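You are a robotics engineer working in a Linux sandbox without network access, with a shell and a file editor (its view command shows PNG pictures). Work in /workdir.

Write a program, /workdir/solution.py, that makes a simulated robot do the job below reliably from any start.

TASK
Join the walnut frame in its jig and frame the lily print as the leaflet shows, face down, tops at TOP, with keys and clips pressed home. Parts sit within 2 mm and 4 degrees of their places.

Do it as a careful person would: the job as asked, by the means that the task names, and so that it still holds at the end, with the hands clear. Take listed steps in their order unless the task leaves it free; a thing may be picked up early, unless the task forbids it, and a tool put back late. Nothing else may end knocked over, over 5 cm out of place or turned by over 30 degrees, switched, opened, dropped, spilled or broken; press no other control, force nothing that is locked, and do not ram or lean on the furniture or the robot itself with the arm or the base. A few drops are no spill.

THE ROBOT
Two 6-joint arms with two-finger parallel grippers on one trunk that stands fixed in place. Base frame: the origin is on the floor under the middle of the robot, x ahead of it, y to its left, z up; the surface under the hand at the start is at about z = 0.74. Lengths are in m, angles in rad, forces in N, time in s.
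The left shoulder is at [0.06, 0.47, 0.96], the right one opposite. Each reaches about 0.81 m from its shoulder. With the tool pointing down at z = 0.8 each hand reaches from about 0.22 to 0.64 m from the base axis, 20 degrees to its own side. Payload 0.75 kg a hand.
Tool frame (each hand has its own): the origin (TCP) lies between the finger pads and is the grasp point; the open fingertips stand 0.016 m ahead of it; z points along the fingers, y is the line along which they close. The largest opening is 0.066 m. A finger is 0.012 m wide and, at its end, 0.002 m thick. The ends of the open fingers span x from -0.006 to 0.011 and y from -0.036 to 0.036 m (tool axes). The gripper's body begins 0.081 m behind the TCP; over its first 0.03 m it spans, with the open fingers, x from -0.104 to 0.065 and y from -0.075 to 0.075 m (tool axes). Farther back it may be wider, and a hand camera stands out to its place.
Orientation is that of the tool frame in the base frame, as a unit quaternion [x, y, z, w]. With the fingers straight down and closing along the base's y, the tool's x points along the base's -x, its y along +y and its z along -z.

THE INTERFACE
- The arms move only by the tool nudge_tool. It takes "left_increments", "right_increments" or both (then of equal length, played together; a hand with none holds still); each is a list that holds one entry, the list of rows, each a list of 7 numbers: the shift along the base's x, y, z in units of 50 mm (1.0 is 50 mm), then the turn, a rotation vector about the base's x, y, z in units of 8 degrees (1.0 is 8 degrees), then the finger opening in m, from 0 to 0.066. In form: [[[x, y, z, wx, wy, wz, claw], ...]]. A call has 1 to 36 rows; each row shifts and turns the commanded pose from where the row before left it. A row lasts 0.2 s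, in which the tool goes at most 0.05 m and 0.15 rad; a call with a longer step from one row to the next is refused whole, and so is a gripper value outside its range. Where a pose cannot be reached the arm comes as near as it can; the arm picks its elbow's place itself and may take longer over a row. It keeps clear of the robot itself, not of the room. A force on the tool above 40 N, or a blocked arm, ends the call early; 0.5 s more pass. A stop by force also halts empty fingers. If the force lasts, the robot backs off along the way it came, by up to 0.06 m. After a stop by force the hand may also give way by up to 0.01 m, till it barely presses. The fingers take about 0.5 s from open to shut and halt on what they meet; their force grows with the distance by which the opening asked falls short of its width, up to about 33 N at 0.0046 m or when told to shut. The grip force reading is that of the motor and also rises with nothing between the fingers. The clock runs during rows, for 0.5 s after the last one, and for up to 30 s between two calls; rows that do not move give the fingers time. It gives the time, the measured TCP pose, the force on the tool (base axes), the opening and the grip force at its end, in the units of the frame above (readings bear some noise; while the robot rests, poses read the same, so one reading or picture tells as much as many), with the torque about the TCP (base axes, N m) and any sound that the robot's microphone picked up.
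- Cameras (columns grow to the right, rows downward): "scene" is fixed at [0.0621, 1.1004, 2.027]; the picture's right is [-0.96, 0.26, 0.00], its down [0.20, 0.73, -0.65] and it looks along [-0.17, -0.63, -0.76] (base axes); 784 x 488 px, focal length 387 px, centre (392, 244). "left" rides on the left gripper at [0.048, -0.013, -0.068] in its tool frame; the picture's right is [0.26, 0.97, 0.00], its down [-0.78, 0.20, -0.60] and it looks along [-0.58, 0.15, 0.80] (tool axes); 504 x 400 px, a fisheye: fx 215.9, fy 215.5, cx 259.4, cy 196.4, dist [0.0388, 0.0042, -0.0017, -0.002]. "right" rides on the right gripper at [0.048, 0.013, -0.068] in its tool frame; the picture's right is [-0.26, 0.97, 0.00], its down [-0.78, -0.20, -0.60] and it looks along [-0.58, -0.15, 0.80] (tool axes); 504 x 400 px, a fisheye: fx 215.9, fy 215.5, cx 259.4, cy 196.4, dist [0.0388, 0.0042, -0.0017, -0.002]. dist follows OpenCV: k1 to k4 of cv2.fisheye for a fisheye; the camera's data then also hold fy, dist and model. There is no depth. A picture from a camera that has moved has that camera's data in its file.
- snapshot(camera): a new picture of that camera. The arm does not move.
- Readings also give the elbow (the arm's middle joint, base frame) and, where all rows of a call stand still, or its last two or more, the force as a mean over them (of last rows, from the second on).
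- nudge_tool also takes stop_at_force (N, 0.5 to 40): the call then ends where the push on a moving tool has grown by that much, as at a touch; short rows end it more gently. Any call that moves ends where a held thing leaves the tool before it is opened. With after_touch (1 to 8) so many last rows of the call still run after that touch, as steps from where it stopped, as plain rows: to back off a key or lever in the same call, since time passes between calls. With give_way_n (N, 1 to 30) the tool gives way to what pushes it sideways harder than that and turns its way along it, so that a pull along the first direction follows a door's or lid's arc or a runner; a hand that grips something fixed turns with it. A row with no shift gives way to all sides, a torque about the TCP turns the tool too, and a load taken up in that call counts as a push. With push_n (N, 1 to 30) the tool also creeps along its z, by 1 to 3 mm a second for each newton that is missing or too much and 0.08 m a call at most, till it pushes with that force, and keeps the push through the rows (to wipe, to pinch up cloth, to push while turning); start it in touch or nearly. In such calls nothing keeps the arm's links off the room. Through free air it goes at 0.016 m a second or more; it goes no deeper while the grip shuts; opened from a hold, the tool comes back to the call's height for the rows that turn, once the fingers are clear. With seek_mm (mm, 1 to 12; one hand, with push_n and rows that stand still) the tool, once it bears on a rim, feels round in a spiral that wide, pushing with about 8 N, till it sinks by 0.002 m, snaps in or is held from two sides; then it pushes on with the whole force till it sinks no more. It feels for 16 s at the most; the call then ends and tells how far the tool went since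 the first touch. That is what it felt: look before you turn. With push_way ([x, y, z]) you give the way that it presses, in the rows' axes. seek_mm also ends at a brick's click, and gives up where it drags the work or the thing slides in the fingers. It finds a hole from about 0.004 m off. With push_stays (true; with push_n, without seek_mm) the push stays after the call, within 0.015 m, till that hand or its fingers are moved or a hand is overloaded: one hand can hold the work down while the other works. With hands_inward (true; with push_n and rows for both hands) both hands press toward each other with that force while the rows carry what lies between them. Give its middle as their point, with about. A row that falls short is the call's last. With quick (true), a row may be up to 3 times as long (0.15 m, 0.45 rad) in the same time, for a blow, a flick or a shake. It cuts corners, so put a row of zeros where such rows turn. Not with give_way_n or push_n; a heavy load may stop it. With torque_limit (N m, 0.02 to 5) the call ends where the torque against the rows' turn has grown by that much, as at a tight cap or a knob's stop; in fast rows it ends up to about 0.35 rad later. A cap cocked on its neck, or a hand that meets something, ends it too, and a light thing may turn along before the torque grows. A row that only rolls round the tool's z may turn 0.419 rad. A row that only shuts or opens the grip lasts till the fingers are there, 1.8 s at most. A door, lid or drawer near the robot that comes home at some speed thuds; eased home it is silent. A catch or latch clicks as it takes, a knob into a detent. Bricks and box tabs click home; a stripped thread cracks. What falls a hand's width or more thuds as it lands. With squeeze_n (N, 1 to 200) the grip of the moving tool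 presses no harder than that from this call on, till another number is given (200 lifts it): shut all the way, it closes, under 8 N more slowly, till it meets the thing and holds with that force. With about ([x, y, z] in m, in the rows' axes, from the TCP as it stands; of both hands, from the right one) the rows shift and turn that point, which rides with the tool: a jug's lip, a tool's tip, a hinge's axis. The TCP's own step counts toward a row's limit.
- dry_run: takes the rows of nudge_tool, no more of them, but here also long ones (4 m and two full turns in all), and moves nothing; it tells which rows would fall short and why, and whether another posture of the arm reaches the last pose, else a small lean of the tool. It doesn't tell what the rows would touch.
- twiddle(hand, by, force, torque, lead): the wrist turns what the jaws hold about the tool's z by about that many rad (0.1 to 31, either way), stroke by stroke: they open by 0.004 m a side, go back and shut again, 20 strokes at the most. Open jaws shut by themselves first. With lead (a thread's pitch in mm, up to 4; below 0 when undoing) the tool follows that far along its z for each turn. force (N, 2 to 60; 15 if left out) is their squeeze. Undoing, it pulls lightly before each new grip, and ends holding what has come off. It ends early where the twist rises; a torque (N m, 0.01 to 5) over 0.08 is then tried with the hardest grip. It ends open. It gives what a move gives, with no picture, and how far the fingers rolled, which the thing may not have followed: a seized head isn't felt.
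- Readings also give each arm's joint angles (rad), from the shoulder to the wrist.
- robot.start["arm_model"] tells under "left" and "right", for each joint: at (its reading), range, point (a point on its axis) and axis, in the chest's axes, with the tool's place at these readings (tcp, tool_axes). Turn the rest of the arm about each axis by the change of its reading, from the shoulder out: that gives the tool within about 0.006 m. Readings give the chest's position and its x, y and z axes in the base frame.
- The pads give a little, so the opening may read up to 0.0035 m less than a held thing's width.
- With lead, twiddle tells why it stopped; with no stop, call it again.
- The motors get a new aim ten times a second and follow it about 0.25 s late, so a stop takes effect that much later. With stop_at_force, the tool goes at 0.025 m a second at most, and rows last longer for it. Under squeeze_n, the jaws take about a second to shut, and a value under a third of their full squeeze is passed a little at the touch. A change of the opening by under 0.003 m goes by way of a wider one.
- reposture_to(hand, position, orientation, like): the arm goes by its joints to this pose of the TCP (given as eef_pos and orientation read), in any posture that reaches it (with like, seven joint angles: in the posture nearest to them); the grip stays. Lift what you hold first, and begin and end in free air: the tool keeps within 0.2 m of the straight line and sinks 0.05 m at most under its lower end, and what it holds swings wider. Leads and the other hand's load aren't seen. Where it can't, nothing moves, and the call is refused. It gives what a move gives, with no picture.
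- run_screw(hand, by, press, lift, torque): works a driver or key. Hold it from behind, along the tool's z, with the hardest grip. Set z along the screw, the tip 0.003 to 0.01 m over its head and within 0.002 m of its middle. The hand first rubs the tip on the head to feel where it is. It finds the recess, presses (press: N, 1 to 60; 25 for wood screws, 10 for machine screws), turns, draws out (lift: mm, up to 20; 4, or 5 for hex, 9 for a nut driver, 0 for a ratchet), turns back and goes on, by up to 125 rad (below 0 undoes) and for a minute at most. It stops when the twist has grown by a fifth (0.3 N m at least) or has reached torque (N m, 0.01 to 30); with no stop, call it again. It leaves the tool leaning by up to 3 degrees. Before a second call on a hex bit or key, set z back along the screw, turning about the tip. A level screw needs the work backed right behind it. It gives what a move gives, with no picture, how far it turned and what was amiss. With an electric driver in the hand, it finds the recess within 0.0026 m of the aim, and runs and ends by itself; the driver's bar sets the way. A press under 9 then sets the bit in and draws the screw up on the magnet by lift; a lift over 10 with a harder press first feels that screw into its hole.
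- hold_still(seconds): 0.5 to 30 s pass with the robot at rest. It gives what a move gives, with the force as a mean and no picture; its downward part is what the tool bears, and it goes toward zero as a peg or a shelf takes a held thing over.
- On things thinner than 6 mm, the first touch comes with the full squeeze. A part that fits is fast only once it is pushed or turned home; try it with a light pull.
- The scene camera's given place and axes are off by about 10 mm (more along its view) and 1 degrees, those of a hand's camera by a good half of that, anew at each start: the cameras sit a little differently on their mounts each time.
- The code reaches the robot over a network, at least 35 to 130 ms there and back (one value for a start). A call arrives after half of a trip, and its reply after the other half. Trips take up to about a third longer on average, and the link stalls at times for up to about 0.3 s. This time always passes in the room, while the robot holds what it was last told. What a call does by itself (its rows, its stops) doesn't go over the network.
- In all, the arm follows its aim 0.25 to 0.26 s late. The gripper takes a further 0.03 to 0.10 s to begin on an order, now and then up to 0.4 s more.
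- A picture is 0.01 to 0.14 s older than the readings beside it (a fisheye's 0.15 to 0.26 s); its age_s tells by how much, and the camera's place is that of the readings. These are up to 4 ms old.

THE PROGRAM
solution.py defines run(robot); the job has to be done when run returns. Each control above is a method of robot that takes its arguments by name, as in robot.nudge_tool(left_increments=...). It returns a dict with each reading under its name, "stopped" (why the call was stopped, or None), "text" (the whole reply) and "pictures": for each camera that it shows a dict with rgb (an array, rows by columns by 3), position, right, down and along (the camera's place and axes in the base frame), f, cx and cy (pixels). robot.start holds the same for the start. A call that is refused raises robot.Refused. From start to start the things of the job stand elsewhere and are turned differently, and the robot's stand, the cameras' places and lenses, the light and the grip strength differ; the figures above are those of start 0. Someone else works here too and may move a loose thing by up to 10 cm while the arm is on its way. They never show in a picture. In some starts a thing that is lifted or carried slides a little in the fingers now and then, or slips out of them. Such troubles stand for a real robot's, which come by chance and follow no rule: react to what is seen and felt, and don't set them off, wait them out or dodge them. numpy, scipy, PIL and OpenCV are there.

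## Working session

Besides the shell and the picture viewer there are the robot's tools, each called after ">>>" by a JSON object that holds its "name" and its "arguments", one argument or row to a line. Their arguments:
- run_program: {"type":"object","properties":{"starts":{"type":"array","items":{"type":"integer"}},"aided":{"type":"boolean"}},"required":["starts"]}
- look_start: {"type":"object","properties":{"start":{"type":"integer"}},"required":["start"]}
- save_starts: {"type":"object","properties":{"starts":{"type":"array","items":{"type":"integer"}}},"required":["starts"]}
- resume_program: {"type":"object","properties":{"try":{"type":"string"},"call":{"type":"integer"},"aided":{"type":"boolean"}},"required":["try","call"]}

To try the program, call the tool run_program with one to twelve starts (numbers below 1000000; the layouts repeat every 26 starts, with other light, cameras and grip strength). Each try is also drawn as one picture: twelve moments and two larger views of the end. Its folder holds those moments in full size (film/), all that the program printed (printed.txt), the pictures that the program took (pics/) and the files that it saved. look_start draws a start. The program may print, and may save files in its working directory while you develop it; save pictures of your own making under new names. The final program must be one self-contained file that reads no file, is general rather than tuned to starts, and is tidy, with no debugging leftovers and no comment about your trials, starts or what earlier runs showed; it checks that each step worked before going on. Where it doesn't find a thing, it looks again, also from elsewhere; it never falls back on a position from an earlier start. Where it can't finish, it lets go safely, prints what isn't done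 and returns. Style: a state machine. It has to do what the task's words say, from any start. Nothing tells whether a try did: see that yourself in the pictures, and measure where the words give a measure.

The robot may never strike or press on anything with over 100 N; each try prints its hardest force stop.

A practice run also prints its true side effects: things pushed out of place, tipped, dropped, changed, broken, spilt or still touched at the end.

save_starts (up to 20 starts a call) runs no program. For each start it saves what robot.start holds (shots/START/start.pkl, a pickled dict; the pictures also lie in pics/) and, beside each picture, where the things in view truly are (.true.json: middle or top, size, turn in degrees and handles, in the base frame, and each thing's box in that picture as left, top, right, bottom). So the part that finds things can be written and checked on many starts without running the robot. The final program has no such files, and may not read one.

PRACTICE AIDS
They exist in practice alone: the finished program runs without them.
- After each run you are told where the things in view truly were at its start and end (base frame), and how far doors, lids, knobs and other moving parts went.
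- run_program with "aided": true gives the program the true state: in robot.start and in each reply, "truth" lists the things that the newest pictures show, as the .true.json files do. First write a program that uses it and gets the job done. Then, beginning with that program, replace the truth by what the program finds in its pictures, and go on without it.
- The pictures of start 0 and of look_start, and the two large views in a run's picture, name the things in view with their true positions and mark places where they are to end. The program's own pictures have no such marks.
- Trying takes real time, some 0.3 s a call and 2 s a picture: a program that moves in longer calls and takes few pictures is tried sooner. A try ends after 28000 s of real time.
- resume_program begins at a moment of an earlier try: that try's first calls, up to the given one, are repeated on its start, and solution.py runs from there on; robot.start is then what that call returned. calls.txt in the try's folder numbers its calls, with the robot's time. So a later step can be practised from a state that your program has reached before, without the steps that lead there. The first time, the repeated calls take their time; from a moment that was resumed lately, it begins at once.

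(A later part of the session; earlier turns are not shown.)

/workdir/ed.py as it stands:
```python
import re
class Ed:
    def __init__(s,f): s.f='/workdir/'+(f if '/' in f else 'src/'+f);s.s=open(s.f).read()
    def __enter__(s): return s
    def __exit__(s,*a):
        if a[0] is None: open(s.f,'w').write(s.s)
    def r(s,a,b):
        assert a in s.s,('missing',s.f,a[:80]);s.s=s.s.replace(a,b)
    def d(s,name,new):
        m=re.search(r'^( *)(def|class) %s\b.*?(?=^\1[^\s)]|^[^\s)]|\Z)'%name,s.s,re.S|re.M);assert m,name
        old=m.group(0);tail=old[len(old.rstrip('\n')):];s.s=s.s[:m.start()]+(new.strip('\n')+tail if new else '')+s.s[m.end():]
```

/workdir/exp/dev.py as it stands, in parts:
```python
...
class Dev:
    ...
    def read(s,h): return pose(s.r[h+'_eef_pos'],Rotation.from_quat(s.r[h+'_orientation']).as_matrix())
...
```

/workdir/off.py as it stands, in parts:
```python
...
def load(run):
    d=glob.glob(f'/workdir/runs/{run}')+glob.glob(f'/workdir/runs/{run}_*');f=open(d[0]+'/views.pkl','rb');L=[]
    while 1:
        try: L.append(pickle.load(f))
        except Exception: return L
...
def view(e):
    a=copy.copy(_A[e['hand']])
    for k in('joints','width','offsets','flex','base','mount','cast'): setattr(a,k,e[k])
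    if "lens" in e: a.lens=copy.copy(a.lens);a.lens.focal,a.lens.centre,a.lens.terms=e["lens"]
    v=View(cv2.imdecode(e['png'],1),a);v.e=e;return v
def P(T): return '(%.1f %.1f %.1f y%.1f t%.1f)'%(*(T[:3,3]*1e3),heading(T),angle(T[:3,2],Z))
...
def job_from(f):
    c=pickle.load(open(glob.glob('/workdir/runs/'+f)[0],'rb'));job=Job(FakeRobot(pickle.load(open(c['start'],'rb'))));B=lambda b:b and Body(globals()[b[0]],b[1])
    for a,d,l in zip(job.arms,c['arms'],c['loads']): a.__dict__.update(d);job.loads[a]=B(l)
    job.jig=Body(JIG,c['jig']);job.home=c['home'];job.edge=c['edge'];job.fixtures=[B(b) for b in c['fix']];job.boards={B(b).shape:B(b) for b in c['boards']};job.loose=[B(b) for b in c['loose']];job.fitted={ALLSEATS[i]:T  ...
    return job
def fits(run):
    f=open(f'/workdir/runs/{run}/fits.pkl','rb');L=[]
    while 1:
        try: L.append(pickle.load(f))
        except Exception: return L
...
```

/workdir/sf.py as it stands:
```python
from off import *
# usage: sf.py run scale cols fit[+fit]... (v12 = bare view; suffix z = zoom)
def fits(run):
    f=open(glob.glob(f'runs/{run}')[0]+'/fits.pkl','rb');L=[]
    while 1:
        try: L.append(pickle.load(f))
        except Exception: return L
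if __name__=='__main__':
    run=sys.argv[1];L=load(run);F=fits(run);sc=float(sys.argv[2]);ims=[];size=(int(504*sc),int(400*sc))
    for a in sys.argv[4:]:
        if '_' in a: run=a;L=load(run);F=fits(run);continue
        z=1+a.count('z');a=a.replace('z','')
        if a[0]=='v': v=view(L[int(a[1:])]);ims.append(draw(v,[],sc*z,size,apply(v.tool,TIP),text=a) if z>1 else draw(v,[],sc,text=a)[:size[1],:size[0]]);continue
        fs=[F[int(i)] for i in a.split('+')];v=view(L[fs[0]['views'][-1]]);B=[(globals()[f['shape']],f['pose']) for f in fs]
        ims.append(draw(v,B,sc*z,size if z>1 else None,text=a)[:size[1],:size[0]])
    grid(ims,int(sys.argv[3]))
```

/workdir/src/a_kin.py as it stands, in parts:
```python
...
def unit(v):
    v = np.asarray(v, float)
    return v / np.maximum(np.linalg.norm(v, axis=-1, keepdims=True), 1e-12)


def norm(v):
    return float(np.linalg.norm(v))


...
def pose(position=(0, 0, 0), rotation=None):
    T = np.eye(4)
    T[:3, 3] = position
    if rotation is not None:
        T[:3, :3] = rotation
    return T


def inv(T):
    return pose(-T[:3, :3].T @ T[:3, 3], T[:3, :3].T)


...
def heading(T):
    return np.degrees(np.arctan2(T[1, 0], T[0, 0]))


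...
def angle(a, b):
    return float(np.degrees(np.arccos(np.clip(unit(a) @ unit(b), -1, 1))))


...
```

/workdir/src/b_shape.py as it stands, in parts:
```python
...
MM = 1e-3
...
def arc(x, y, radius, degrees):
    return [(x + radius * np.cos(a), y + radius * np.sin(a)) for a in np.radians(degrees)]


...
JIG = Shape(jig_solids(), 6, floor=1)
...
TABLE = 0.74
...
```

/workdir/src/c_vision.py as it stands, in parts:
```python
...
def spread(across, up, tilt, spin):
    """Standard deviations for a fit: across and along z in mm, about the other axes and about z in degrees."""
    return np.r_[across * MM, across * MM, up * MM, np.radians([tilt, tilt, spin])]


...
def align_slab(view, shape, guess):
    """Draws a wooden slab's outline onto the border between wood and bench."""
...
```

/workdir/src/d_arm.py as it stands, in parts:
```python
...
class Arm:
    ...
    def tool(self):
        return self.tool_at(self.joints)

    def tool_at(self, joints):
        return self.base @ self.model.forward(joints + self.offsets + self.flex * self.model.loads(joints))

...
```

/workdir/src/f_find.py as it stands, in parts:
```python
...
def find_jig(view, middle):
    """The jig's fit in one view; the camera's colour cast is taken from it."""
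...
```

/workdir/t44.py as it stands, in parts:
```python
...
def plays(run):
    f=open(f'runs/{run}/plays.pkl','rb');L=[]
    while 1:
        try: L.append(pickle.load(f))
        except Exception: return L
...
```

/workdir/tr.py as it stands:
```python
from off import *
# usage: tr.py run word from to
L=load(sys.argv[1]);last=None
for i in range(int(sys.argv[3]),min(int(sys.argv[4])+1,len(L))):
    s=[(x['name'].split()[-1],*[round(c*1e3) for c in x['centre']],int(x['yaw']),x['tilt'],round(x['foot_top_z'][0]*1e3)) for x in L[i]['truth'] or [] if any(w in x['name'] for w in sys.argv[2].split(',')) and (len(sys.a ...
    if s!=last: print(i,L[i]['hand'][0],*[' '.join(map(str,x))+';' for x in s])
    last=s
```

```bash
cd /workdir; python3 sf.py 029_start6 0.75 4 50 52+53 54 v46 029_start8 97+98 029_start0 v30 85 029_start24 v1; sed -n 1,186p src/f_find.py | sed -n '/^def find_jig/,/^def find_board/p;/^def find_rails/,/^def find_spots/p;/^def fit_rail/,/^def /p' | head -110
```

```text
def fit_rail(guess, views, hiders=()):
    """A rail's fit; it may lie either way round, and lean to either side."""
    starts = [guess @ pose(RAIL.middle, turn(Z, spin) @ turn(X, roll)) @ pose(-RAIL.middle)
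              for spin in (0, 180) for roll in (0, -18, 18)]
    fits = [Fit(RAIL, T, views, spread(10, 10, 10, 5), (6, 4, 3, 2), hiders, RAIL.tint, slack=MM) for T in starts]
    fits = [Fit(RAIL, fit.pose, views, spread(10, 10, 10, 5), (3, 2, 1.5, 1.5), hiders, RAIL.tint, slack=MM)
            for fit in sorted(fits, key=lambda fit: -fit.score)[:3]]
    return max(fits, key=lambda fit: fit.score)


def find_rails(views, middle, taken):
def find_rails(views, middle, taken):
    """The rails that lie on the bench around a point, apart from where the taken bodies are."""
    chart = Chart([*middle[:2], TABLE + 0.024], 0.42, 0.004)
    walnut = np.maximum(chart.lay(views, RAIL.tint), 0) * ~chart.under(taken)

    def pattern(x, y):
        out = np.maximum(np.abs(x) - 0.095, np.abs(y) - 0.017)
        inside, around = out <= 0, np.abs(out - 0.009) < 0.005
        return inside / inside.sum() - 0.6 * around / around.sum()

    fits = [fit_rail(T @ pose(-RAIL.middle), views)
            for merit, T in chart.search(walnut, pattern, 0.115, np.arange(-90, 90, 3), 7, (0.12, 0.028)) if merit > 0.15]
    rails = []
    for fit in sorted(fits, key=lambda fit: -fit.score):
        rail = Body(RAIL, fit.pose)
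        if fit.score > 0.45 and all(separation(*rail, *other, MM) > -4 * MM for other in rails):
            rails.append(rail)
    return rails


def find_jig(view, middle):
def find_jig(view, middle):
    """The jig's fit in one view; the camera's colour cast is taken from it."""
    """The jig's fit in one view; the camera's colour cast is taken from it."""
    chart = Chart([*middle[:2], TABLE + 0.016], 0.5, 0.007)
    chart = Chart([*middle[:2], TABLE + 0.016], 0.5, 0.007)
    around = chart.points[25:-25, 25:-25].reshape(-1, 3)
    around = chart.points[25:-25, 25:-25].reshape(-1, 3)
    view.set_cast(np.median(sample(view.logs, view.pixels(around[view.sees(around)])), axis=0) + (0.125, 0, 0))
    view.set_cast(np.median(sample(view.logs, view.pixels(around[view.sees(around)])), axis=0) + (0.125, 0, 0))
    fits = []
    fits = []
    for _, T in chart.search(chart.lay([view], "wood"), rim_pattern(0.27, 0.27, 0.03, 0.02), 0.23,
    for _, T in chart.search(chart.lay([view], "wood"), rim_pattern(0.27, 0.27, 0.03, 0.02), 0.23,
                             np.arange(-45, 45, 5), 3, 0.08):
                             np.arange(-45, 45, 5), 3, 0.08):
        T = shifted(T, -0.016 * Z)
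        T = shifted(T, -0.016 * Z)
        view.set_cast(view.colour(JIG, T))
        view.set_cast(view.colour(JIG, T))
        fits.append(refit(JIG, align_slab(view, JIG, T), [view], spread(20, 20, 5, 5), good=0.62))
        fits.append(refit(JIG, align_slab(view, JIG, T), [view], spread(20, 20, 5, 5), good=0.62))
    fit = max(fits, key=lambda fit: fit.score * min(fit.count / 300, 1))
    fit = max(fits, key=lambda fit: fit.score * min(fit.count / 300, 1))
    view.set_cast(view.colour(JIG, fit.pose))
    view.set_cast(view.colour(JIG, fit.pose))
    return fit
    return fit




def top_side(views, jig):
def top_side(views, jig):
    """The jig's pose turned so that its -x side is the one with the red word TOP."""
    """The jig's pose turned so that its -x side is the one with the red word TOP."""
    label = np.array(list(product(np.arange(-130, -112), np.arange(-25, 26), [17.4]))) * MM
    label = np.array(list(product(np.arange(-130, -112), np.arange(-25, 26), [17.4]))) * MM


    def redness(T):
    def redness(T):
        points = apply(T, label)
        points = apply(T, label)
        logs = np.vstack([sample(view.logs, view.pixels(points[view.sees(points, [(JIG, T)])])) for view in views])
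        logs = np.vstack([sample(view.logs, view.pixels(points[view.sees(points, [(JIG, T)])])) for view in views])
        return np.percentile(logs @ (1, -1.7, 0.7), 80)
        return np.percentile(logs @ (1, -1.7, 0.7), 80)


    return max((jig @ flat(0, 0, 0, degrees) for degrees in (0, 90, 180, 270)), key=redness)
    return max((jig @ flat(0, 0, 0, degrees) for degrees in (0, 90, 180, 270)), key=redness)




def bench_edge(views, jig):
def bench_edge(views, jig):
    """The x at which the bench ends between the jig and the robot."""
    """The x at which the bench ends between the jig and the robot."""
    chart = Chart(jig[:3, 3], 0.36, 0.003)
    chart = Chart(jig[:3, 3], 0.36, 0.003)
    rows = chart.points[:, 0, 0] < jig[0, 3] - 0.15
    rows = chart.points[:, 0, 0] < jig[0, 3] - 0.15
    strip = chart.lay(views, "bench")[rows][:, np.abs(chart.points[0, :, 1] - jig[1, 3]) < 0.15]
    strip = chart.lay(views, "bench")[rows][:, np.abs(chart.points[0, :, 1] - jig[1, 3]) < 0.15]
    return chart.points[np.cumsum(strip.mean(axis=1) - 0.1).argmin(), 0, 0]
    return chart.points[np.cumsum(strip.mean(axis=1) - 0.1).argmin(), 0, 0]




def find_board(shape, views, middle, taken, hiders=()):
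def find_board(shape, views, middle, taken, hiders=()):
    """The fit of a pale board around a point; hiders are given in the board's frame."""
    chart = Chart([*middle[:2], TABLE + 0.011], 0.42, 0.007)
    wood = np.where(chart.under(taken), -0.5, chart.lay(views, "wood"))
    found = chart.search(wood, rim_pattern(*(shape.high - shape.low)[:2], 0.03, 0.02), 0.23, np.arange(-45, 45, 5), 2, 0.03)
    return max((refit(shape, T, views, spread(20, 5, 2, 5), [(other, T @ at) for other, at in hiders])
```

View /workdir/v/a.png

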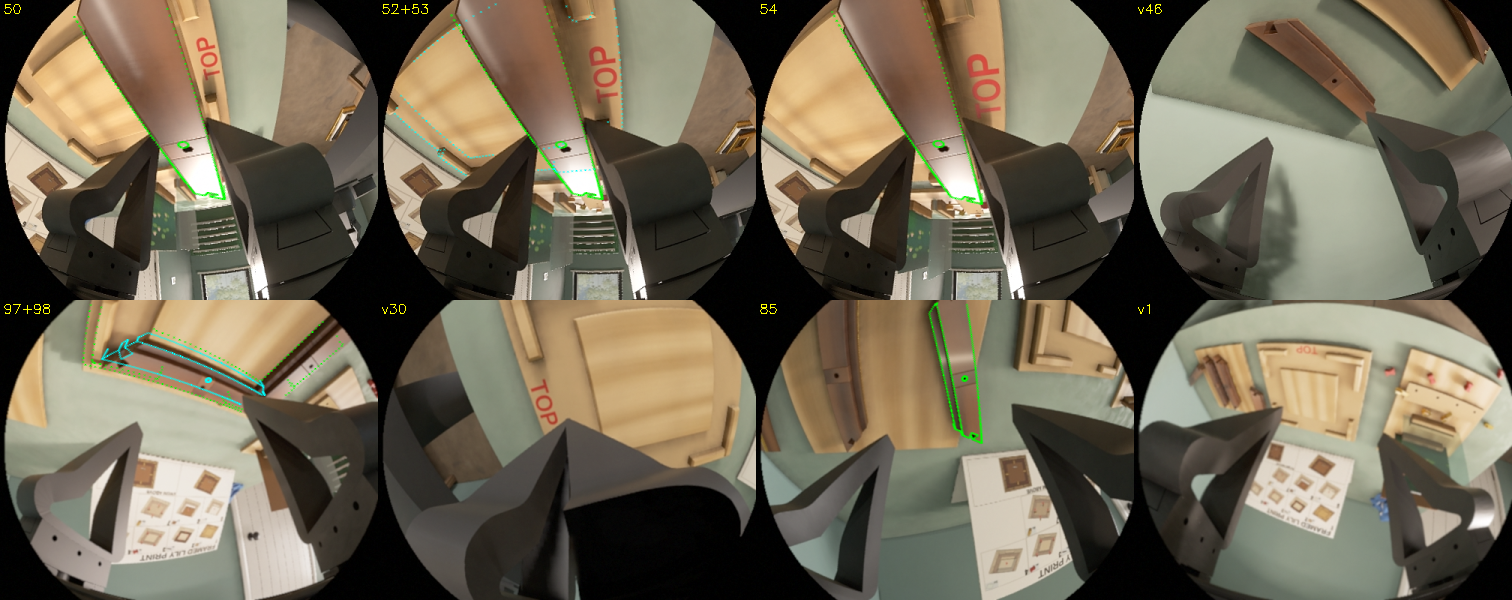

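```bash
cd /workdir; export OMP_NUM_THREADS=1; sed -n '/^def refit/,/^$/p' src/c_vision.py src/f_find.py; python3 - <<'E'
from off import *
for f in [f for f in fits('029_start24')][:12]: print(f['who'],f['views'],P(f['pose']),round(f['score'],2),end='; ')
E
python3 sf.py 029_start24 0.75 4 0 3 6 9; echo; grep -h -A3 "TEXT stopped" runs/029_start13/log.txt | cut -c1-260 | tail -4; grep -B3 -A3 -h "push_jig_back" runs/029_start13/res.txt | cut -c1-120 | head -8
```

```text
def refit(shape, guess, views, freedom, hiders=(), good=0.5, nudges=None, **options):
    """A fit that is begun anew from beside the guess for as long as it is not good."""
    if nudges is None:
        nudges = [(x, y, 0, 0, 0, 0) for x, y in arc(0, 0, 5 * MM, range(0, 360, 60)) + arc(0, 0, 10 * MM, range(15, 360, 45))]
    best = None
    for by in np.vstack([np.zeros(6), nudges]):
        fit = Fit(shape, nudged(guess, by), views, freedom, (7, 5, 4, 3, 2, 1.5, 1.5), hiders, shape.tint, **options)
        best = fit if best is None or fit.score > best.score + 0.02 else best
        if best.score > good:
            break
    return best

find_jig [1] (550.4 -19.4 743.8 y0.1 t0.7) 0.6; find_jig [1] (563.3 -344.8 729.6 y-0.3 t2.8) 0.36; find_jig [1] (527.4 312.6 699.9 y2.2 t7.6) 0.4; <genexpr> [2] (549.8 -16.3 739.3 y0.0 t0.2) 0.69; <genexpr> [2] (549.8 -16.2 739.3 y-0.0 t0.2) 0.69; <genexpr> [3] (549.2 -18.0 738.1 y0.2 t0.4) 0.74; <genexpr> [3] (549.2 -18.0 738.1 y0.2 t0.4) 0.73; <genexpr> [4] (549.8 -16.4 740.4 y-0.3 t0.8) 0.52; <genexpr> [4] (572.5 -18.7 740.1 y0.4 t1.1) 0.38; <genexpr> [5] (547.7 -17.4 739.7 y-0.4 t0.4) 0.7; <genexpr> [5] (547.8 -17.4 739.7 y-0.4 t0.4) 0.69; <genexpr> [6] (547.8 -18.2 740.5 y-0.8 t0.4) 0.69; 
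1743 c1110 v177 TEXT stopped in row 4 (right hand): the force on the tool passed its limit at 40 N (the readings are from after the stop); the commanded pose is now the measured one stops so far: 1, the hardest at 40 N; stopped in row 4 (right hand): the force
1743 c1110 v177 SETBACK the right arm was stopped on its way ['play', '_pl', 'drag']
1743 c1111 v177 TEXT None stops so far: 1, the hardest at 40 N
1744 c1112 v177 TEXT None stops so far: 1, the hardest at 40 N
1099 r travel <genexpr> [-0.  1.  5.  0. -0. -1.] [-1.1 -0.9 -2.2]
1102 r travel <genexpr> [-0. -0. -1. -3. -1. -5.] [ 0.6 -0.1  0.4]
1105 r travel go [ 0.  2. -4. -0.  3.  0.] [0.3 0.4 0. ]
1106 r line push_jig_back [ 0.  1. -0.  1.  4. -2.] [-0.6 -0.7 -0.4]
1113 r line rise [-0. -0. -6.  1.  5. -2.] [0.7 1.2 1.7]
1114 r travel <genexpr> [ 0.  1.  1. -1. -2. -3.] [ 0.2  0.2 -0.4]
1117 r travel go [-1. -2.  2.  1.  3. -7.] [-0.2 -0.9  0.7]
1118 r line push_jig_back [-1. -2.  4.  0. -0.  4.] [-0.3 -1.2  0. ]
```

View /workdir/v/a.png

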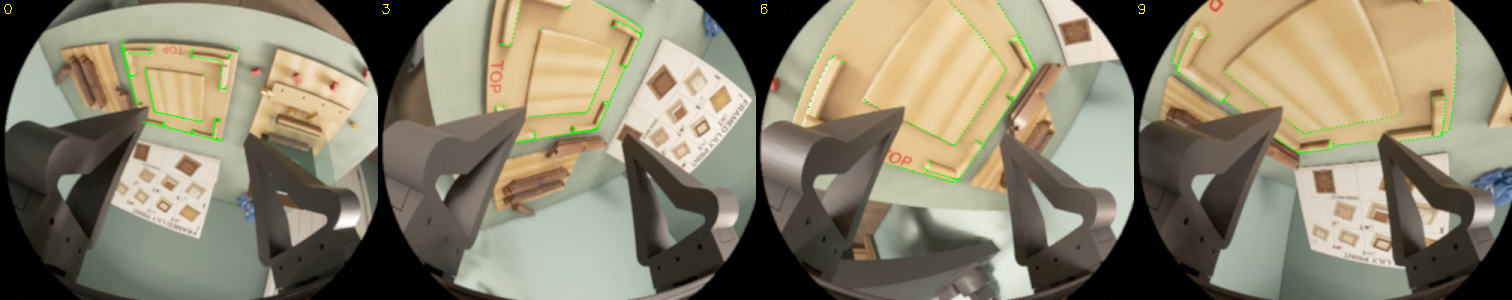

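```bash
cd /workdir; export OMP_NUM_THREADS=1; python3 - <<'E'
from off import *
F=fits('029_start24')
for i,f in list(enumerate(F))[15:30]:
    if f['who']=='find_jig' and f['score']>.38: print(i,f['views'],P(f['pose']),round(f['score'],2),end='; ')
print()
for d in sorted(glob.glob('runs/02[89]_*')):
    F=fits(d[5:]);b={}
    for f in F:
        if f['who']=='find_jig': b[f['views'][0]]=round(max(b.get(f['views'][0],0),float(f['score'])),2)
    print(d[5:].replace('_start',':'),list(b.values())[:5],end=' ')
f=open('runs/029_start13/plays.pkl','rb');L=[]
try:
    while 1: L.append(pickle.load(f))
except EOFError: pass
job=job_from('029_start13/ck_15.pkl');a=job.right;print()
for e in L:
    if 1106<=e['c']<=1110 or 1118<=e['c']<=1123: print(e['c'],e['who'][0],a.tool_at(e['q'])[:3,3]*1e3,'aim',a.tool_at(e['aims'][-1])[:3,3]*1e3,e['F'])
print(P(job.jig.pose),job.edge)
E
```

```text
17 [10] (534.7 -11.9 739.8 y-1.2 t2.2) 0.49; 18 [10] (531.8 -323.5 721.7 y1.2 t3.7) 0.54; 20 [11] (546.7 -24.3 743.6 y-1.7 t1.1) 0.51; 21 [11] (554.9 340.4 733.7 y10.1 t4.5) 0.4; 23 [12] (533.3 -12.0 737.2 y-1.3 t2.0) 0.53; 24 [12] (536.2 -334.8 712.6 y2.9 t5.2) 0.56; 26 [13] (534.6 -10.4 742.5 y-1.0 t2.6) 0.49; 28 [13] (530.1 -311.2 735.7 y-3.6 t5.6) 0.45; 29 [15] (533.8 -11.6 740.2 y-1.1 t2.3) 0.5; 
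028:0 [0.71, 0.68] 028:2 [0.7, 0.71] 028:20 [0.65, 0.66] 028:3 [0.7, 0.66] 028:4 [0.69, 0.73] 028:9 [0.76, 0.73] 029:0 [0.72, 0.67, 0.71] 029:1 [0.72, 0.71, 0.49] 029:11 [0.73, 0.51, 0.64] 029:13 [0.71, 0.7] 029:2 [0.7, 0.71, 0.57] 029:20 [0.65, 0.67] 029:24 [0.6, 0.54, 0.51, 0.56, 0.49] 029:3 [0.69, 0.65] 029:6 [0.7, 0.74] 029:8 [0.68, 0.49, 0.59] 
1106 follow [275.91 -66.69 761.94] aim [279.61 -60.73 773.28] [1.3, 2.6, -1.1]
1107 drag [283.23 -64.46 765.51] aim [295.89 -61.04 773.18] [-10.9, -13.3, 4.2]
1108 drag [294.96 -57.79 766.12] aim [321.03 -63.71 769.43] [-15.4, -12.5, 12.4]
1109 drag [320.59 -58.91 766.43] aim [350.55 -73.17 765.  ] [-15.2, -5.8, 14.8]
1110 drag [322.84 -57.75 766.07] aim [370.5  -81.32 760.33] [1.4, 2.3, 0.6]
1118 follow [283.64 -61.42 762.45] aim [287.19 -54.99 773.76] [-1.5, -3.6, -0.9]
1119 drag [301.95 -59.03 768.31] aim [305.64 -55.34 773.65] [-6.9, -10.0, 2.2]
1120 drag [320.26 -62.92 761.27] aim [324.03 -58.03 767.65] [-6.6, -9.3, 2.5]
1121 drag [323.47 -56.69 761.53] aim [342.45 -56.89 768.73] [-16.8, -15.2, 7.5]
1122 drag [350.64 -53.   761.93] aim [376.   -62.29 769.41] [-17.1, -11.8, 7.2]
1123 drag [350.65 -53.   762.02] aim [382.15 -70.87 769.84] [-7.4, 5.9, 6.9]
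(423.1 -71.8 740.0 y-2.4 t0.0) 0.27448991662122224
```

```bash
cd /workdir; sed -n '/^class Fit/,/^def refit/p' src/c_vision.py | head -75; sed -n '/^class View/,/def locate/p' src/c_vision.py; python3 sf.py 029_start24 1 3 17z 23z 029_start8 17z
```

```text
class Fit:
    """A shape's pose, refined on the edges in some views.

    spread holds how far the pose may stray from the guess along and about the axes of a frame;
    slack is how far the cameras may be off from one another."""

    def __init__(self, shape, guess, views, spread, reaches, hiders=(), tint=None, axes=None, slack=0.7 * MM,
                 stress=None):
        self.pose = guess
        axes = np.kron(np.eye(2), np.eye(3) if axes is None else axes[:3, :3])
        prior = np.eye(6 + 3 * len(views)) / (slack if len(views) > 1 else 1e-7) ** 2
        prior[:6, :6] = axes @ np.diag(1 / np.square(spread)) @ axes.T
        drifts = np.zeros((len(views), 3))
        for reach in reaches:
            parts = [self.measure(shape, view, drift, reach, hiders, tint, stress) for view, drift in zip(views, drifts)]
            offsets, weights = (np.concatenate([part[k] for part in parts]) for k in (1, 2))
            J = np.hstack([np.vstack([part[0] for part in parts]), block_diag(*[part[0][:, :3] for part in parts])])
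            strayed = np.r_[difference(self.pose, guess), drifts.ravel()]
            step = np.zeros(len(prior))
            for scale in (0.7, 0.4, 0.3):
                weighted = J.T * 2 * weights / (1 + ((offsets - J @ step) / (scale * reach)) ** 2)
                step = np.linalg.solve(weighted @ J + prior, weighted @ offsets - prior @ strayed)
            self.pose, drifts = nudged(self.pose, step[:6]), drifts + step[6:].reshape(-1, 3)
        self.covariance = np.linalg.inv(weighted @ J + prior)[:6, :6]
        self.count = len(offsets)
        self.support = float(np.sum(np.minimum(2 * weights, 1) * np.exp(-((offsets - J @ step) / 0.7) ** 2)))
        self.score = self.support / (self.count + 5)

    def measure(self, shape, view, drift, reach, hiders, tint, stress):
        T = shifted(self.pose, drift)
        index, pixels, normals, outline = view.edge_points(shape, T, hiders)

        def tinted(line, _):
            inside, outside = (sample(view.tint(tint), line + side * normals[:, None]) for side in (-1.5, 1.5))
            return 0.05 + 0.25 * inside + np.maximum(inside - outside, 0) * outline[:, None]

        offsets, strength = find_edges(view.image, pixels, normals, reach, tinted if tint else None)
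        points = apply(T, shape.points[index])
        slopes = view.slopes(points, normals)
        weights = np.minimum(strength / 8, 1) * (1 if stress is None else stress(points))
        return np.hstack([slopes, np.cross(points - T[:3, 3], slopes)]), offsets, weights


def spread(across, up, tilt, spin):
    """Standard deviations for a fit: across and along z in mm, about the other axes and about z in degrees."""
    return np.r_[across * MM, across * MM, up * MM, np.radians([tilt, tilt, spin])]


class Chart:
    """A grid on a level plane, onto which views are laid."""

    def __init__(self, middle, half, cell):
        self.cell = cell
        steps = np.arange(-round(half / cell), round(half / cell) + 1) * cell
        self.points = np.stack(np.meshgrid(steps, steps, [0.0], indexing="ij"), axis=-1)[:, :, 0] + middle

    def lay(self, views, tint):
        """From -1 where the views agree that a cell lacks the tint, to 1 where they agree that it has it."""
        total, weight = 0, 0.2
        for view in views:
            pixels = view.pixels(self.points)
            seen = sample(view.clear, pixels)
            total, weight = total + (2 * sample(view.tint(tint), pixels) - 1) * seen, weight + seen
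        return total / weight

    def under(self, bodies):
        """The cells that lie within the bodies' bounds."""
        covered = np.zeros(self.points.shape[:2], bool)
        for shape, T in bodies:
            local = apply(inv(T), self.points)[..., :2]
            covered |= ((local > shape.low[:2]) & (local < shape.high[:2])).all(axis=-1)
        return covered

    def search(self, values, pattern, half, headings, count, apart):
        """The best places for a pattern, a function of its own x and y, as (merit, pose)."""
class View:
    """One picture of a hand camera, with the arm's posture at that moment."""

    def __init__(self, rgb, arm):
        self.rgb, self.arm, self.lens = rgb, arm, arm.lens
        self.joints, self.width = arm.joints, arm.width
        self.image = blur(255 * (rgb / np.float32(255)) ** 0.75, 0.7)
        self.logs = np.log(blur(rgb, 0.7) + 4)
        self.locate()

    def locate(self):
```

View /workdir/v/a.png

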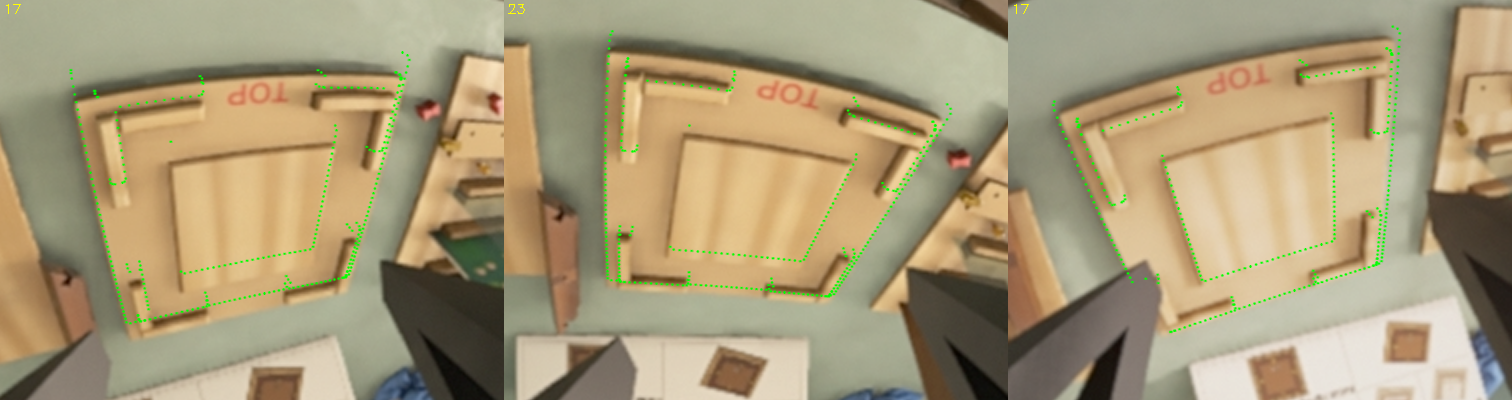

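```bash
cd /workdir; export OMP_NUM_THREADS=1; cat > t48.py <<'E'
from ed import *
with Ed('f_find.py') as e:
    e.r("spread(20, 20, 5, 5), good=0.62))","spread(20, 20, 5, 5), good=0.62,\n                          nudges=rings(7, 14, 22)))")
    e.r("fit.score * min(fit.count / 300, 1))","fit.score * min(fit.count / 300, 1) - 0.4 * norm(fit.pose[:3, 3] - middle))")
with Ed('c_vision.py') as e:
    e.r('''def refit(shape, guess, views, freedom, hiders=(), good=0.5, nudges=None, **options):''','''def rings(*radii):
    """Level shifts to all sides, by these radii in mm."""
    return [(x, y, 0, 0, 0, 0) for radius in radii for x, y in arc(0, 0, radius * MM, range(0, 360, 60 if radius < 8 else 45))]


def refit(shape, guess, views, freedom, hiders=(), good=0.5, nudges=rings(5, 10), **options):''')
    e.r('''    if nudges is None:
        nudges = [(x, y, 0, 0, 0, 0) for x, y in arc(0, 0, 5 * MM, range(0, 360, 60)) + arc(0, 0, 10 * MM, range(15, 360, 45))]
''','')
with Ed('g_bench.py') as e:
    e.r("nudges=[(x, y, 0, 0, 0, 0) for x, y in arc(0, 0, 2.5 * MM, range(0, 360, 60))])","nudges=rings(2.5))")
    e.r("middle, calibration, views = np.array([0.5, 0, TABLE]), None, []","middle, calibration, views = self.jig.pose[:3, 3] if self.jig else np.array([0.5, 0, TABLE]), None, []")
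    e.r("refit(JIG, T, [view], spread(20, 20, 5, 5)) for T in (jig, align_slab(view, JIG, jig))),\n                          key","refit(JIG, T, [view], spread(20, 20, 5, 5), good=0.6)\n                           for T in (jig, align_slab(view, JIG, jig))), key")
E
PYTHONPATH=. python3 t48.py; cat > t49.py <<'E'
from off import *
for run,ns in(('029_start24',(1,10,11,12,13)),('029_start8',(10,11)),('029_start11',(10,))):
    L=load(run)
    for n in ns:
        t=time.time();f=find_jig(view(L[n]),np.array([.5,0,TABLE]));print(n,P(f.pose),round(f.score,2),round(time.time()-t),end='; ')
E
timeout 300 python3 t49.py; echo; for s in 2 1; do sed -n '/seat 5 /,/CHECKPOINT 8\|SKIP/p' runs/029_start$s/log.txt | grep -v "track_jig\|small\|^.\{12,18\}   *(" | cut -c1-125 | head -15; echo; done; python3 tr.py 029_start2 key,jig 112 118 | cut -c1-200 | head -8
```

```text
 756 c445 v96 PLAN KEY (454.8 -29.6 770.4 y13.4 t0.4) right cost 3.57 w 18/34 lean 36>36 seat 5 0.2s
 760 c448 v97   f119 pick KEY 0.77 105 [-1.5 0.8 0.3|0.3 -0.4 -0.0]
 766 c451 v97   grip 16.7
 772 c455 v98   f120 track_load KEY 0.92 0 [0.4 -0.0 0.3|0.3 -0.3 0.0]
 772 c455 v98   f122 track_socket None 0.81 64 [-0.0 -0.0 0.0|-0.0 0.0 -0.0]
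 793 c475 v98   feel False 16 [-0.7 -0.8 6.8|0.4 -0.4 -0.1]
 797 c478 v99   f123 track_load KEY 0.93 0 [0.1 -0.0 -0.0|0.1 -0.1 -0.0]
 797 c478 v99   f125 track_socket None 0.82 64 [-0.1 -0.0 0.0|-0.0 0.0 0.0]
 819 c499 v99   feel False 16 [0.3 0.6 8.4|0.5 -0.3 0.1]
 822 c502 v100   f126 track_load KEY 0.92 0 [0.2 0.1 -0.1|-0.1 0.2 -0.0]
 822 c502 v100   f128 track_socket None 0.82 64 [-0.0 0.0 0.0|-0.0 0.0 0.0]
 860 c538 v100   feel False 31 [2.2 -1.2 12.0|0.3 -0.3 0.2]
 862 c539 v100 SETBACK a part does not find its hole ['plug', 'place', 'run']
 865 c543 v101   f129 track_load KEY 0.93 0 [0.1 0.1 -0.1|-0.1 0.1 -0.0]
 865 c543 v101   f131 track_socket None 0.87 64 [0.1 -0.0 0.0|-0.0 0.0 -0.0]

 731 c418 v96 PLAN KEY (447.0 -27.2 770.3 y12.4 t0.4) right cost 3.42 w 18/34 lean 36>36 seat 5 0.2s
 736 c421 v97   f119 pick KEY 0.74 105 [-0.4 1.6 0.1|0.3 0.1 -1.0]
 742 c425 v97   grip 16.9
 749 c429 v98   f120 track_load KEY 0.93 0 [0.1 -0.4 0.2|-0.1 0.0 0.0]
 749 c429 v98   f122 track_socket None 0.74 64 [0.2 0.3 0.0|0.0 0.0 -0.1]
 769 c448 v98   feel False 17 [-0.4 0.2 6.8|0.2 -0.3 -0.1]
 772 c451 v99   f123 track_load KEY 0.93 0 [0.1 -0.1 0.0|0.1 -0.1 0.0]
 772 c451 v99   f125 track_socket None 0.86 64 [-0.1 -0.2 -0.0|0.0 0.0 -0.0]
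 796 c474 v99   feel False 19 [1.0 0.1 6.7|0.4 -0.2 0.1]
 799 c477 v100   f126 track_load KEY 0.93 0 [0.1 -0.0 -0.0|0.1 -0.0 -0.0]
 799 c477 v100   f128 track_socket None 0.86 64 [-0.1 -0.0 -0.0|-0.0 0.0 0.0]
 834 c511 v100   feel False 32 [2.0 -0.8 13.0|0.3 -0.3 0.2]
 836 c512 v100 SETBACK a part does not find its hole ['plug', 'place', 'run']
 842 c517 v101   f129 track_load KEY 0.8 0 [0.1 -0.4 0.1|0.3 0.1 -0.0]
 861 c526 v104 PLAN KEY (447.1 -67.0 769.8 y13.3 t0.1) right cost 3.36 w 18/34 lean 36>36 seat 5 0.3s

112 r key 359 27 773 -3 0 765; key 534 -164 773 178 0 765; key 351 -156 773 -92 0 765; key 543 18 809 -92 0 801; jig 447 -68 755 -93 0 740;
113 r key 359 27 773 -3 0 765; key 534 -164 773 177 0 765; key 351 -156 773 -92 0 765; key 543 18 810 -92 0 802; jig 447 -68 755 -93 0 740;
114 r key 359 27 773 -3 0 765; key 534 -164 773 177 0 765; key 351 -156 773 -92 0 765; key 542 18 809 -92 1 801; jig 447 -68 755 -93 0 740;
115 r key 359 27 773 -3 0 765; key 534 -164 773 178 0 765; key 351 -156 773 -92 0 765; key 448 -71 812 -32 1 804; jig 447 -68 755 -93 0 740;
116 l key 359 27 773 -3 0 765; key 451 -69 772 -31 0 764; jig 447 -68 755 -93 0 740;
118 r key 534 -164 773 178 0 765; key 351 -156 773 -92 0 765; key 451 -69 772 -31 0 764; jig 447 -68 755 -93 0 740;Traceback (most recent call last):
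  File "/workdir/t48.py", line 6, in <module>
        e.r('''def refit(shape, guess, views, freedom, hiders=(), good=0.5, nudges=None, **options):''','''def rings(*radii):
        ~~~^^^^^^^^^^^^^^^^^^^^^^^^^^^^^^^^^^^^^^^^^^^^^^^^^^^^^^^^^^^^^^^^^^^^^^^^^^^^^^^^^^^^^^^^^^^^^^^^^^^^^^^^^^^^^^^^^^
        """Level shifts to all sides, by these radii in mm."""
        ^^^^^^^^^^^^^^^^^^^^^^^^^^^^^^^^^^^^^^^^^^^^^^^^^^^^^^
    ...<2 lines>...
    
    
    def refit(shape, guess, views, freedom, hiders=(), good=0.5, nudges=rings(5, 10), **options):''')
    ^^^^^^^^^^^^^^^^^^^^^^^^^^^^^^^^^^^^^^^^^^^^^^^^^^^^^^^^^^^^^^^^^^^^^^^^^^^^^^^^^^^^^^^^^^^^^^^^^
  File "/workdir/ed.py", line 8, in r
    assert a in s.s,('missing',s.f,a[:80]);s.s=s.s.replace(a,b)
           ^^^^^^^^
AssertionError: ('missing', '/workdir/src/c_vision.py', 'def refit(shape, guess, views, freedom, hiders=(), good=0.5, nudges=None, **opti')
Traceback (most recent call last):
  File "/workdir/t49.py", line 5, in <module>
    t=time.time();f=find_jig(view(L[n]),np.array([.5,0,TABLE]));print(n,P(f.pose),round(f.score,2),round(time.time()-t),end='; ')
                    ~~~~~~~~^^^^^^^^^^^^^^^^^^^^^^^^^^^^^^^^^^^
  File "/workdir/src/f_find.py", line 135, in find_jig
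    nudges=rings(7, 14, 22)))
           ^^^^^
NameError: name 'rings' is not defined. Did you mean: 'tints'?
```

```bash
cd /workdir; export OMP_NUM_THREADS=1; sed -i "2,4d; s/c_vision.py/f_find.py/" t48.py; PYTHONPATH=. python3 t48.py; timeout 300 python3 t49.py; echo; cat > t51.py <<'E'
from off import *
# estimated vs true offset of held part from its socket, and feel results
for run in sys.argv[1:]:
    L=load(run);F=fits(run);rows={}
    for i,f in enumerate(F):
        if f['who']=='track_socket':
            k=next(g for g in F[i::-1] if g['who']=='track_load');t=L[f['views'][0]]['truth'];t=t.get('things',t) if isinstance(t,dict) else t
            if k['shape']!='KEY': continue
            K=min((x for x in t if 'key' in x['name']),key=lambda x:norm(x['centre']-k['pose'][:3,3]))
            R=[x for x in t if 'rail' in x['name']];J=[x for x in t if 'jig' in x['name']]
            v=view(L[f['views'][0]]);key=(tuple((f['pose'][:2,3]*10).round()),round(angle(v.tool[:3,2],-Z)/6)*6)
            rows.setdefault(key,[]).append(np.r_[(k['pose'][:3,3]-K['centre'])*1e3,f['pose'][:3,3]*1e3,(inv(v.tool)@k['pose'])[:3,3]*1e3,heading(k['pose'])-K['yaw'],heading(f['pose'])])
    end=[]
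    for e in L[::-1]:
        t=e['truth'] or [];t=t.get('things',t) if isinstance(t,dict) else t
        if e['t']<1150: end+=[x for x in t if 'key' in x['name'] and abs(x['centre'][2]-.7735)<.001]
    for key,r in rows.items():
        m=np.mean(r,0);E_=min(end,key=lambda x:norm(x['centre']-m[3:6]*MM));d=m[3:6]-np.array(E_['centre'])*1e3
        print(run[9:],m[3:5].round(),'lean',key[1],'n',len(r),'keyerr',m[:3].round(1),'sockerr',d.round(1),'rel',(m[:3]-d).round(1),'dyaw %.1f'%((m[9]-(m[10]-E_['yaw'])+45)%90-45))
E
python3 t51.py 029_start1 029_start11 029_start13 029_start2; python3 sf.py 029_start2 1 3 120+122zz 029_start1 120+122zz 029_start13 120+122zz
```

```text
1 (556.0 -19.7 742.8 y-0.4 t1.1) 0.6 1; 10 (541.2 -12.8 745.6 y-1.2 t1.8) 0.49 1; 11 (547.2 -12.6 743.1 y-1.5 t1.2) 0.69 1; 12 (533.5 -12.0 737.2 y-1.3 t2.0) 0.54 1; 13 (546.6 -10.7 741.8 y-1.3 t1.8) 0.58 1; 10 (542.2 -69.2 731.4 y2.9 t2.4) 0.47 2; 11 (555.7 -70.0 739.2 y2.8 t3.7) 0.6 1; 10 (496.7 -39.9 744.8 y1.7 t3.5) 0.66 1; 
1 [358.  31.] lean 6 n 1 keyerr [ 6.6  4.1 -1.4] sockerr [ 5.1  4.8 -1. ] rel [ 1.5 -0.7 -0.4] dyaw -0.4
1 [ 350. -152.] lean 12 n 1 keyerr [ 5.4  6.7 -2.1] sockerr [ 4.   5.1 -1. ] rel [ 1.4  1.5 -1. ] dyaw -1.2
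1 [ 533. -159.] lean 12 n 1 keyerr [ 4.4  6.  -2.1] sockerr [ 5.1  5.2 -1. ] rel [-0.7  0.8 -1.1] dyaw -0.9
1 [543.  25.] lean 36 n 5 keyerr [ 7.7  6.9 -1.2] sockerr [ 6.8  5.8 -0.9] rel [ 0.9  1.1 -0.3] dyaw -0.1
11 [334.  27.] lean 6 n 1 keyerr [ 1.5 -0.3 -0.7] sockerr [ 0.6 -0.3 -1.2] rel [ 0.8 -0.   0.5] dyaw -1.3
11 [ 326. -156.] lean 6 n 1 keyerr [ 1.4 -0.2 -0.6] sockerr [ 1.5 -0.  -0.8] rel [-0.1 -0.2  0.2] dyaw -0.0
11 [ 510. -164.] lean 6 n 1 keyerr [ 0.9 -0.3 -1.9] sockerr [ 1.6  0.2 -0.8] rel [-0.6 -0.5 -1.1] dyaw -0.1
11 [518.  18.] lean 30 n 2 keyerr [ 3.3 -0.3 -1.4] sockerr [ 1.9 -0.7 -1. ] rel [ 1.4  0.4 -0.5] dyaw -0.9
13 [334.  23.] lean 6 n 1 keyerr [-3.1 -4.6 -1.7] sockerr [-4.5 -3.5 -1. ] rel [ 1.4 -1.1 -0.7] dyaw -0.1
13 [ 327. -160.] lean 6 n 1 keyerr [-4.6 -2.8 -1.2] sockerr [-4.1 -2.7 -0.8] rel [-0.5 -0.1 -0.3] dyaw -1.0
13 [ 509. -168.] lean 12 n 2 keyerr [-4.3 -4.6 -1.7] sockerr [-4.7 -4.4 -1.8] rel [ 0.4 -0.3  0.2] dyaw 0.3
13 [519.  15.] lean 30 n 4 keyerr [-0.4 -4.3 -1.1] sockerr [-2.2 -4.2 -2. ] rel [ 1.8 -0.1  0.9] dyaw 0.0
2 [366.  32.] lean 12 n 1 keyerr [ 6.3  3.9 -2.3] sockerr [ 4.8  4.5 -1.2] rel [ 1.5 -0.6 -1.1] dyaw -1.1
2 [ 359. -152.] lean 6 n 1 keyerr [ 7.   2.9 -1. ] sockerr [ 6.3  2.5 -1. ] rel [ 0.7  0.4 -0.1] dyaw -0.2
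2 [ 542. -159.] lean 6 n 1 keyerr [ 6.3  4.9 -1.2] sockerr [ 6.8  4.4 -1.2] rel [-0.5  0.5 -0. ] dyaw 0.8
2 [550.  25.] lean 36 n 1 keyerr [ 7.4  5.5 -0.5] sockerr [ 15.1 188.1  -0.9] rel [  -7.7 -182.6    0.4] dyaw -0.1
2 [550.  25.] lean 36 n 11 keyerr [ 7.8  6.1 -0.8] sockerr [ 14.5 187.7  -0.9] rel [  -6.7 -181.7    0.1] dyaw 8.2Traceback (most recent call last):
  File "/workdir/sf.py", line 14, in <module>
    fs=[F[int(i)] for i in a.split('+')];v=view(L[fs[0]['views'][-1]]);B=[(globals()[f['shape']],f['pose']) for f in fs]
                                                                           ~~~~~~~~~^^^^^^^^^^^^
KeyError: None
```

View /workdir/v/a.png

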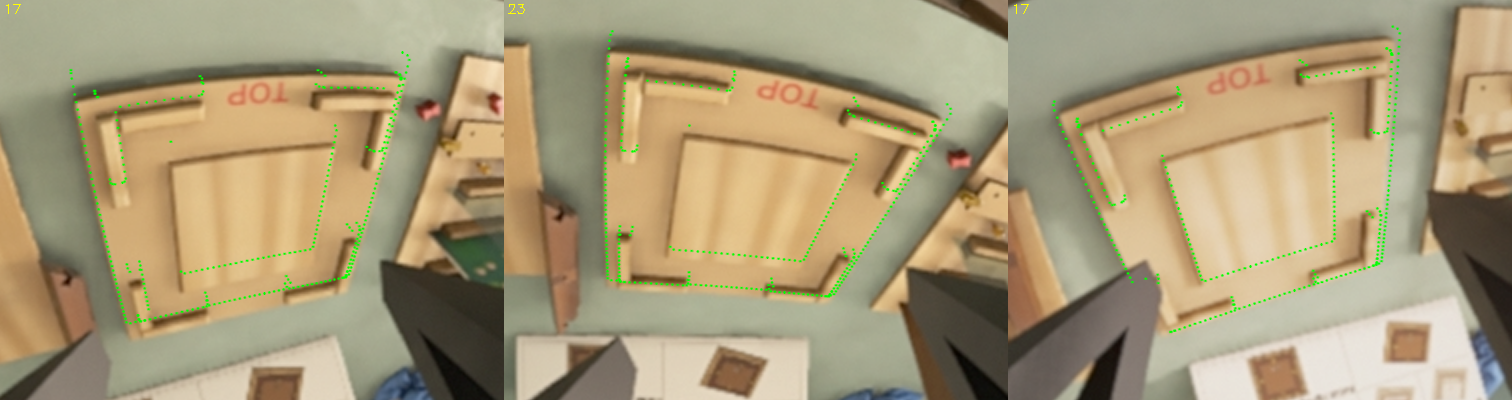

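```bash
cd /workdir; export OMP_NUM_THREADS=1; sed -i "s/B=\[(globals()\[f\['shape'\]\],f\['pose'\]) for f in fs\]/B=[(globals()[f['shape']] if f['shape'] else SOCKETS[KEY if f['pose'][2,3]<.776 else CLIP],f['pose']) for f in fs]/" sf.py; python3 - <<'E'
s=open('t51.py').read()
s=s.replace(",heading(f['pose'])])",",heading(f['pose']),v.tool[:3,:3].T.ravel()])")
s=s[:s.index("        print(run")]+"""        A=np.array([unit(m[11:14]*(1,1,0)),m[14:17],Z])
        if norm(d)<30: print(run[9:],m[3:5].round(),'lean %.0f'%np.degrees(np.arcsin(m[13])),'held',m[6:9].round(1),'rel',(A@(m[:3]-d)).round(1))
"""
open('t51.py','w').write(s)
E
python3 t51.py 029_start1 029_start11 029_start13 029_start2; python3 sf.py 029_start2 1 3 120+122zz 029_start1 120+122zz 029_start13 120+122zz; grep "^feel" runs/029_start2/res.txt | sed -n '/ 46[0-9] \| 47[0-5] /p' | cut -c6-100
```

```text
1 [358.  31.] lean -6 held [ 3.4  0.1 16. ] rel [-1.6  0.6 -0.4]
1 [ 350. -152.] lean 12 held [ 2.  -0.1 17.3] rel [-2.1  0.2 -1. ]
1 [ 533. -159.] lean 12 held [ 2.3 -0.1 18. ] rel [-1.1 -0.  -1.1]
1 [543.  25.] lean -36 held [ 4.4 -0.4 18.2] rel [-1.4  0.2 -0.3]
11 [334.  27.] lean -6 held [ 4.   0.  20.8] rel [-0.6  0.6  0.5]
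11 [ 326. -156.] lean 6 held [ 2.4 -0.1 17.1] rel [ 0.2 -0.1  0.2]
11 [ 510. -164.] lean 6 held [ 3.6 -0.  15.8] rel [-0.1  0.8 -1.1]
11 [518.  18.] lean -30 held [ 3.2 -0.2 19.2] rel [-1.3 -0.7 -0.5]
13 [334.  23.] lean -6 held [ 3.4  0.1 15.3] rel [-1.7  0.3 -0.7]
13 [ 327. -160.] lean 6 held [ 3.1 -0.1 16.6] rel [ 0.5  0.3 -0.3]
13 [ 509. -168.] lean 11 held [ 2.8 -0.1 16.4] rel [ 0.4 -0.1  0.2]
13 [519.  15.] lean -30 held [ 3.8 -0.2 19.6] rel [-1.2 -1.3  0.9]
2 [366.  32.] lean -12 held [ 3.7  0.1 15.9] rel [-1.4  0.7 -1.1]
2 [ 359. -152.] lean 6 held [ 2.2 -0.1 17. ] rel [-0.8 -0.2 -0.1]
2 [ 542. -159.] lean 6 held [ 3.  -0.1 16.4] rel [-0.6  0.  -0. ]
460 [1.7 0.6 9.4|0.3 -0.5 0.2] [0. 0.] [5.5 5.8 0.1]
461 [0.8 0.1 8.4|0.3 -0.2 -0.0] [0. 0.] [4.4 4.9 0.1]
462 [1.2 0.1 8.6|0.3 -0.3 -0.1] [0. 0.] [2.7 2.8 0.2]
463 [0.5 1.4 8.7|0.6 -0.2 0.2] [0. 0.] [6.4 6.9 1. ]
464 [-0.9 -0.3 7.0|0.0 0.2 0.3] [1.1 0. ] [13.8 13.4 -3.1]
465 [-0.6 -0.2 7.1|0.1 0.1 0.3] [1.1 0. ] [-8.3 -7.7  0.7]
466 [0.4 0.7 6.9|0.3 -0.1 0.3] [1.1 0. ] [ -9.8 -10.3   2.3]
467 [1.0 1.3 6.8|0.4 -0.3 0.3] [1.1 0. ] [-10.4 -10.7   2.4]
468 [0.2 -0.2 6.4|-0.0 0.1 0.3] [-0.5  1. ] [ 7.1  8.7 -2.6]
469 [1.2 0.9 7.1|0.4 -0.3 0.1] [-0.5  1. ] [1.9 1.5 0.4]
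470 [2.0 0.8 7.0|0.5 -0.5 -0.1] [-0.5  1. ] [7.7 7.5 0.6]
471 [1.9 1.0 7.0|0.5 -0.6 -0.0] [-0.5  1. ] [2.6 0.3 0.2]
472 [-0.8 -1.1 6.9|0.4 -0.2 -0.1] [-0.6 -1. ] [15.8 17.3 -4.1]
473 [-0.7 -0.9 6.9|0.4 -0.5 0.0] [-0.6 -1. ] [ 5.8  6.5 -0.7]
474 [-1.2 -0.8 7.0|0.4 -0.2 -0.1] [-0.6 -1. ] [-0.2 -0.2  1.6]
475 [-0.7 -0.8 6.8|0.4 -0.4 -0.1] [-0.6 -1. ] [-3.8 -1.3  0.6]
```

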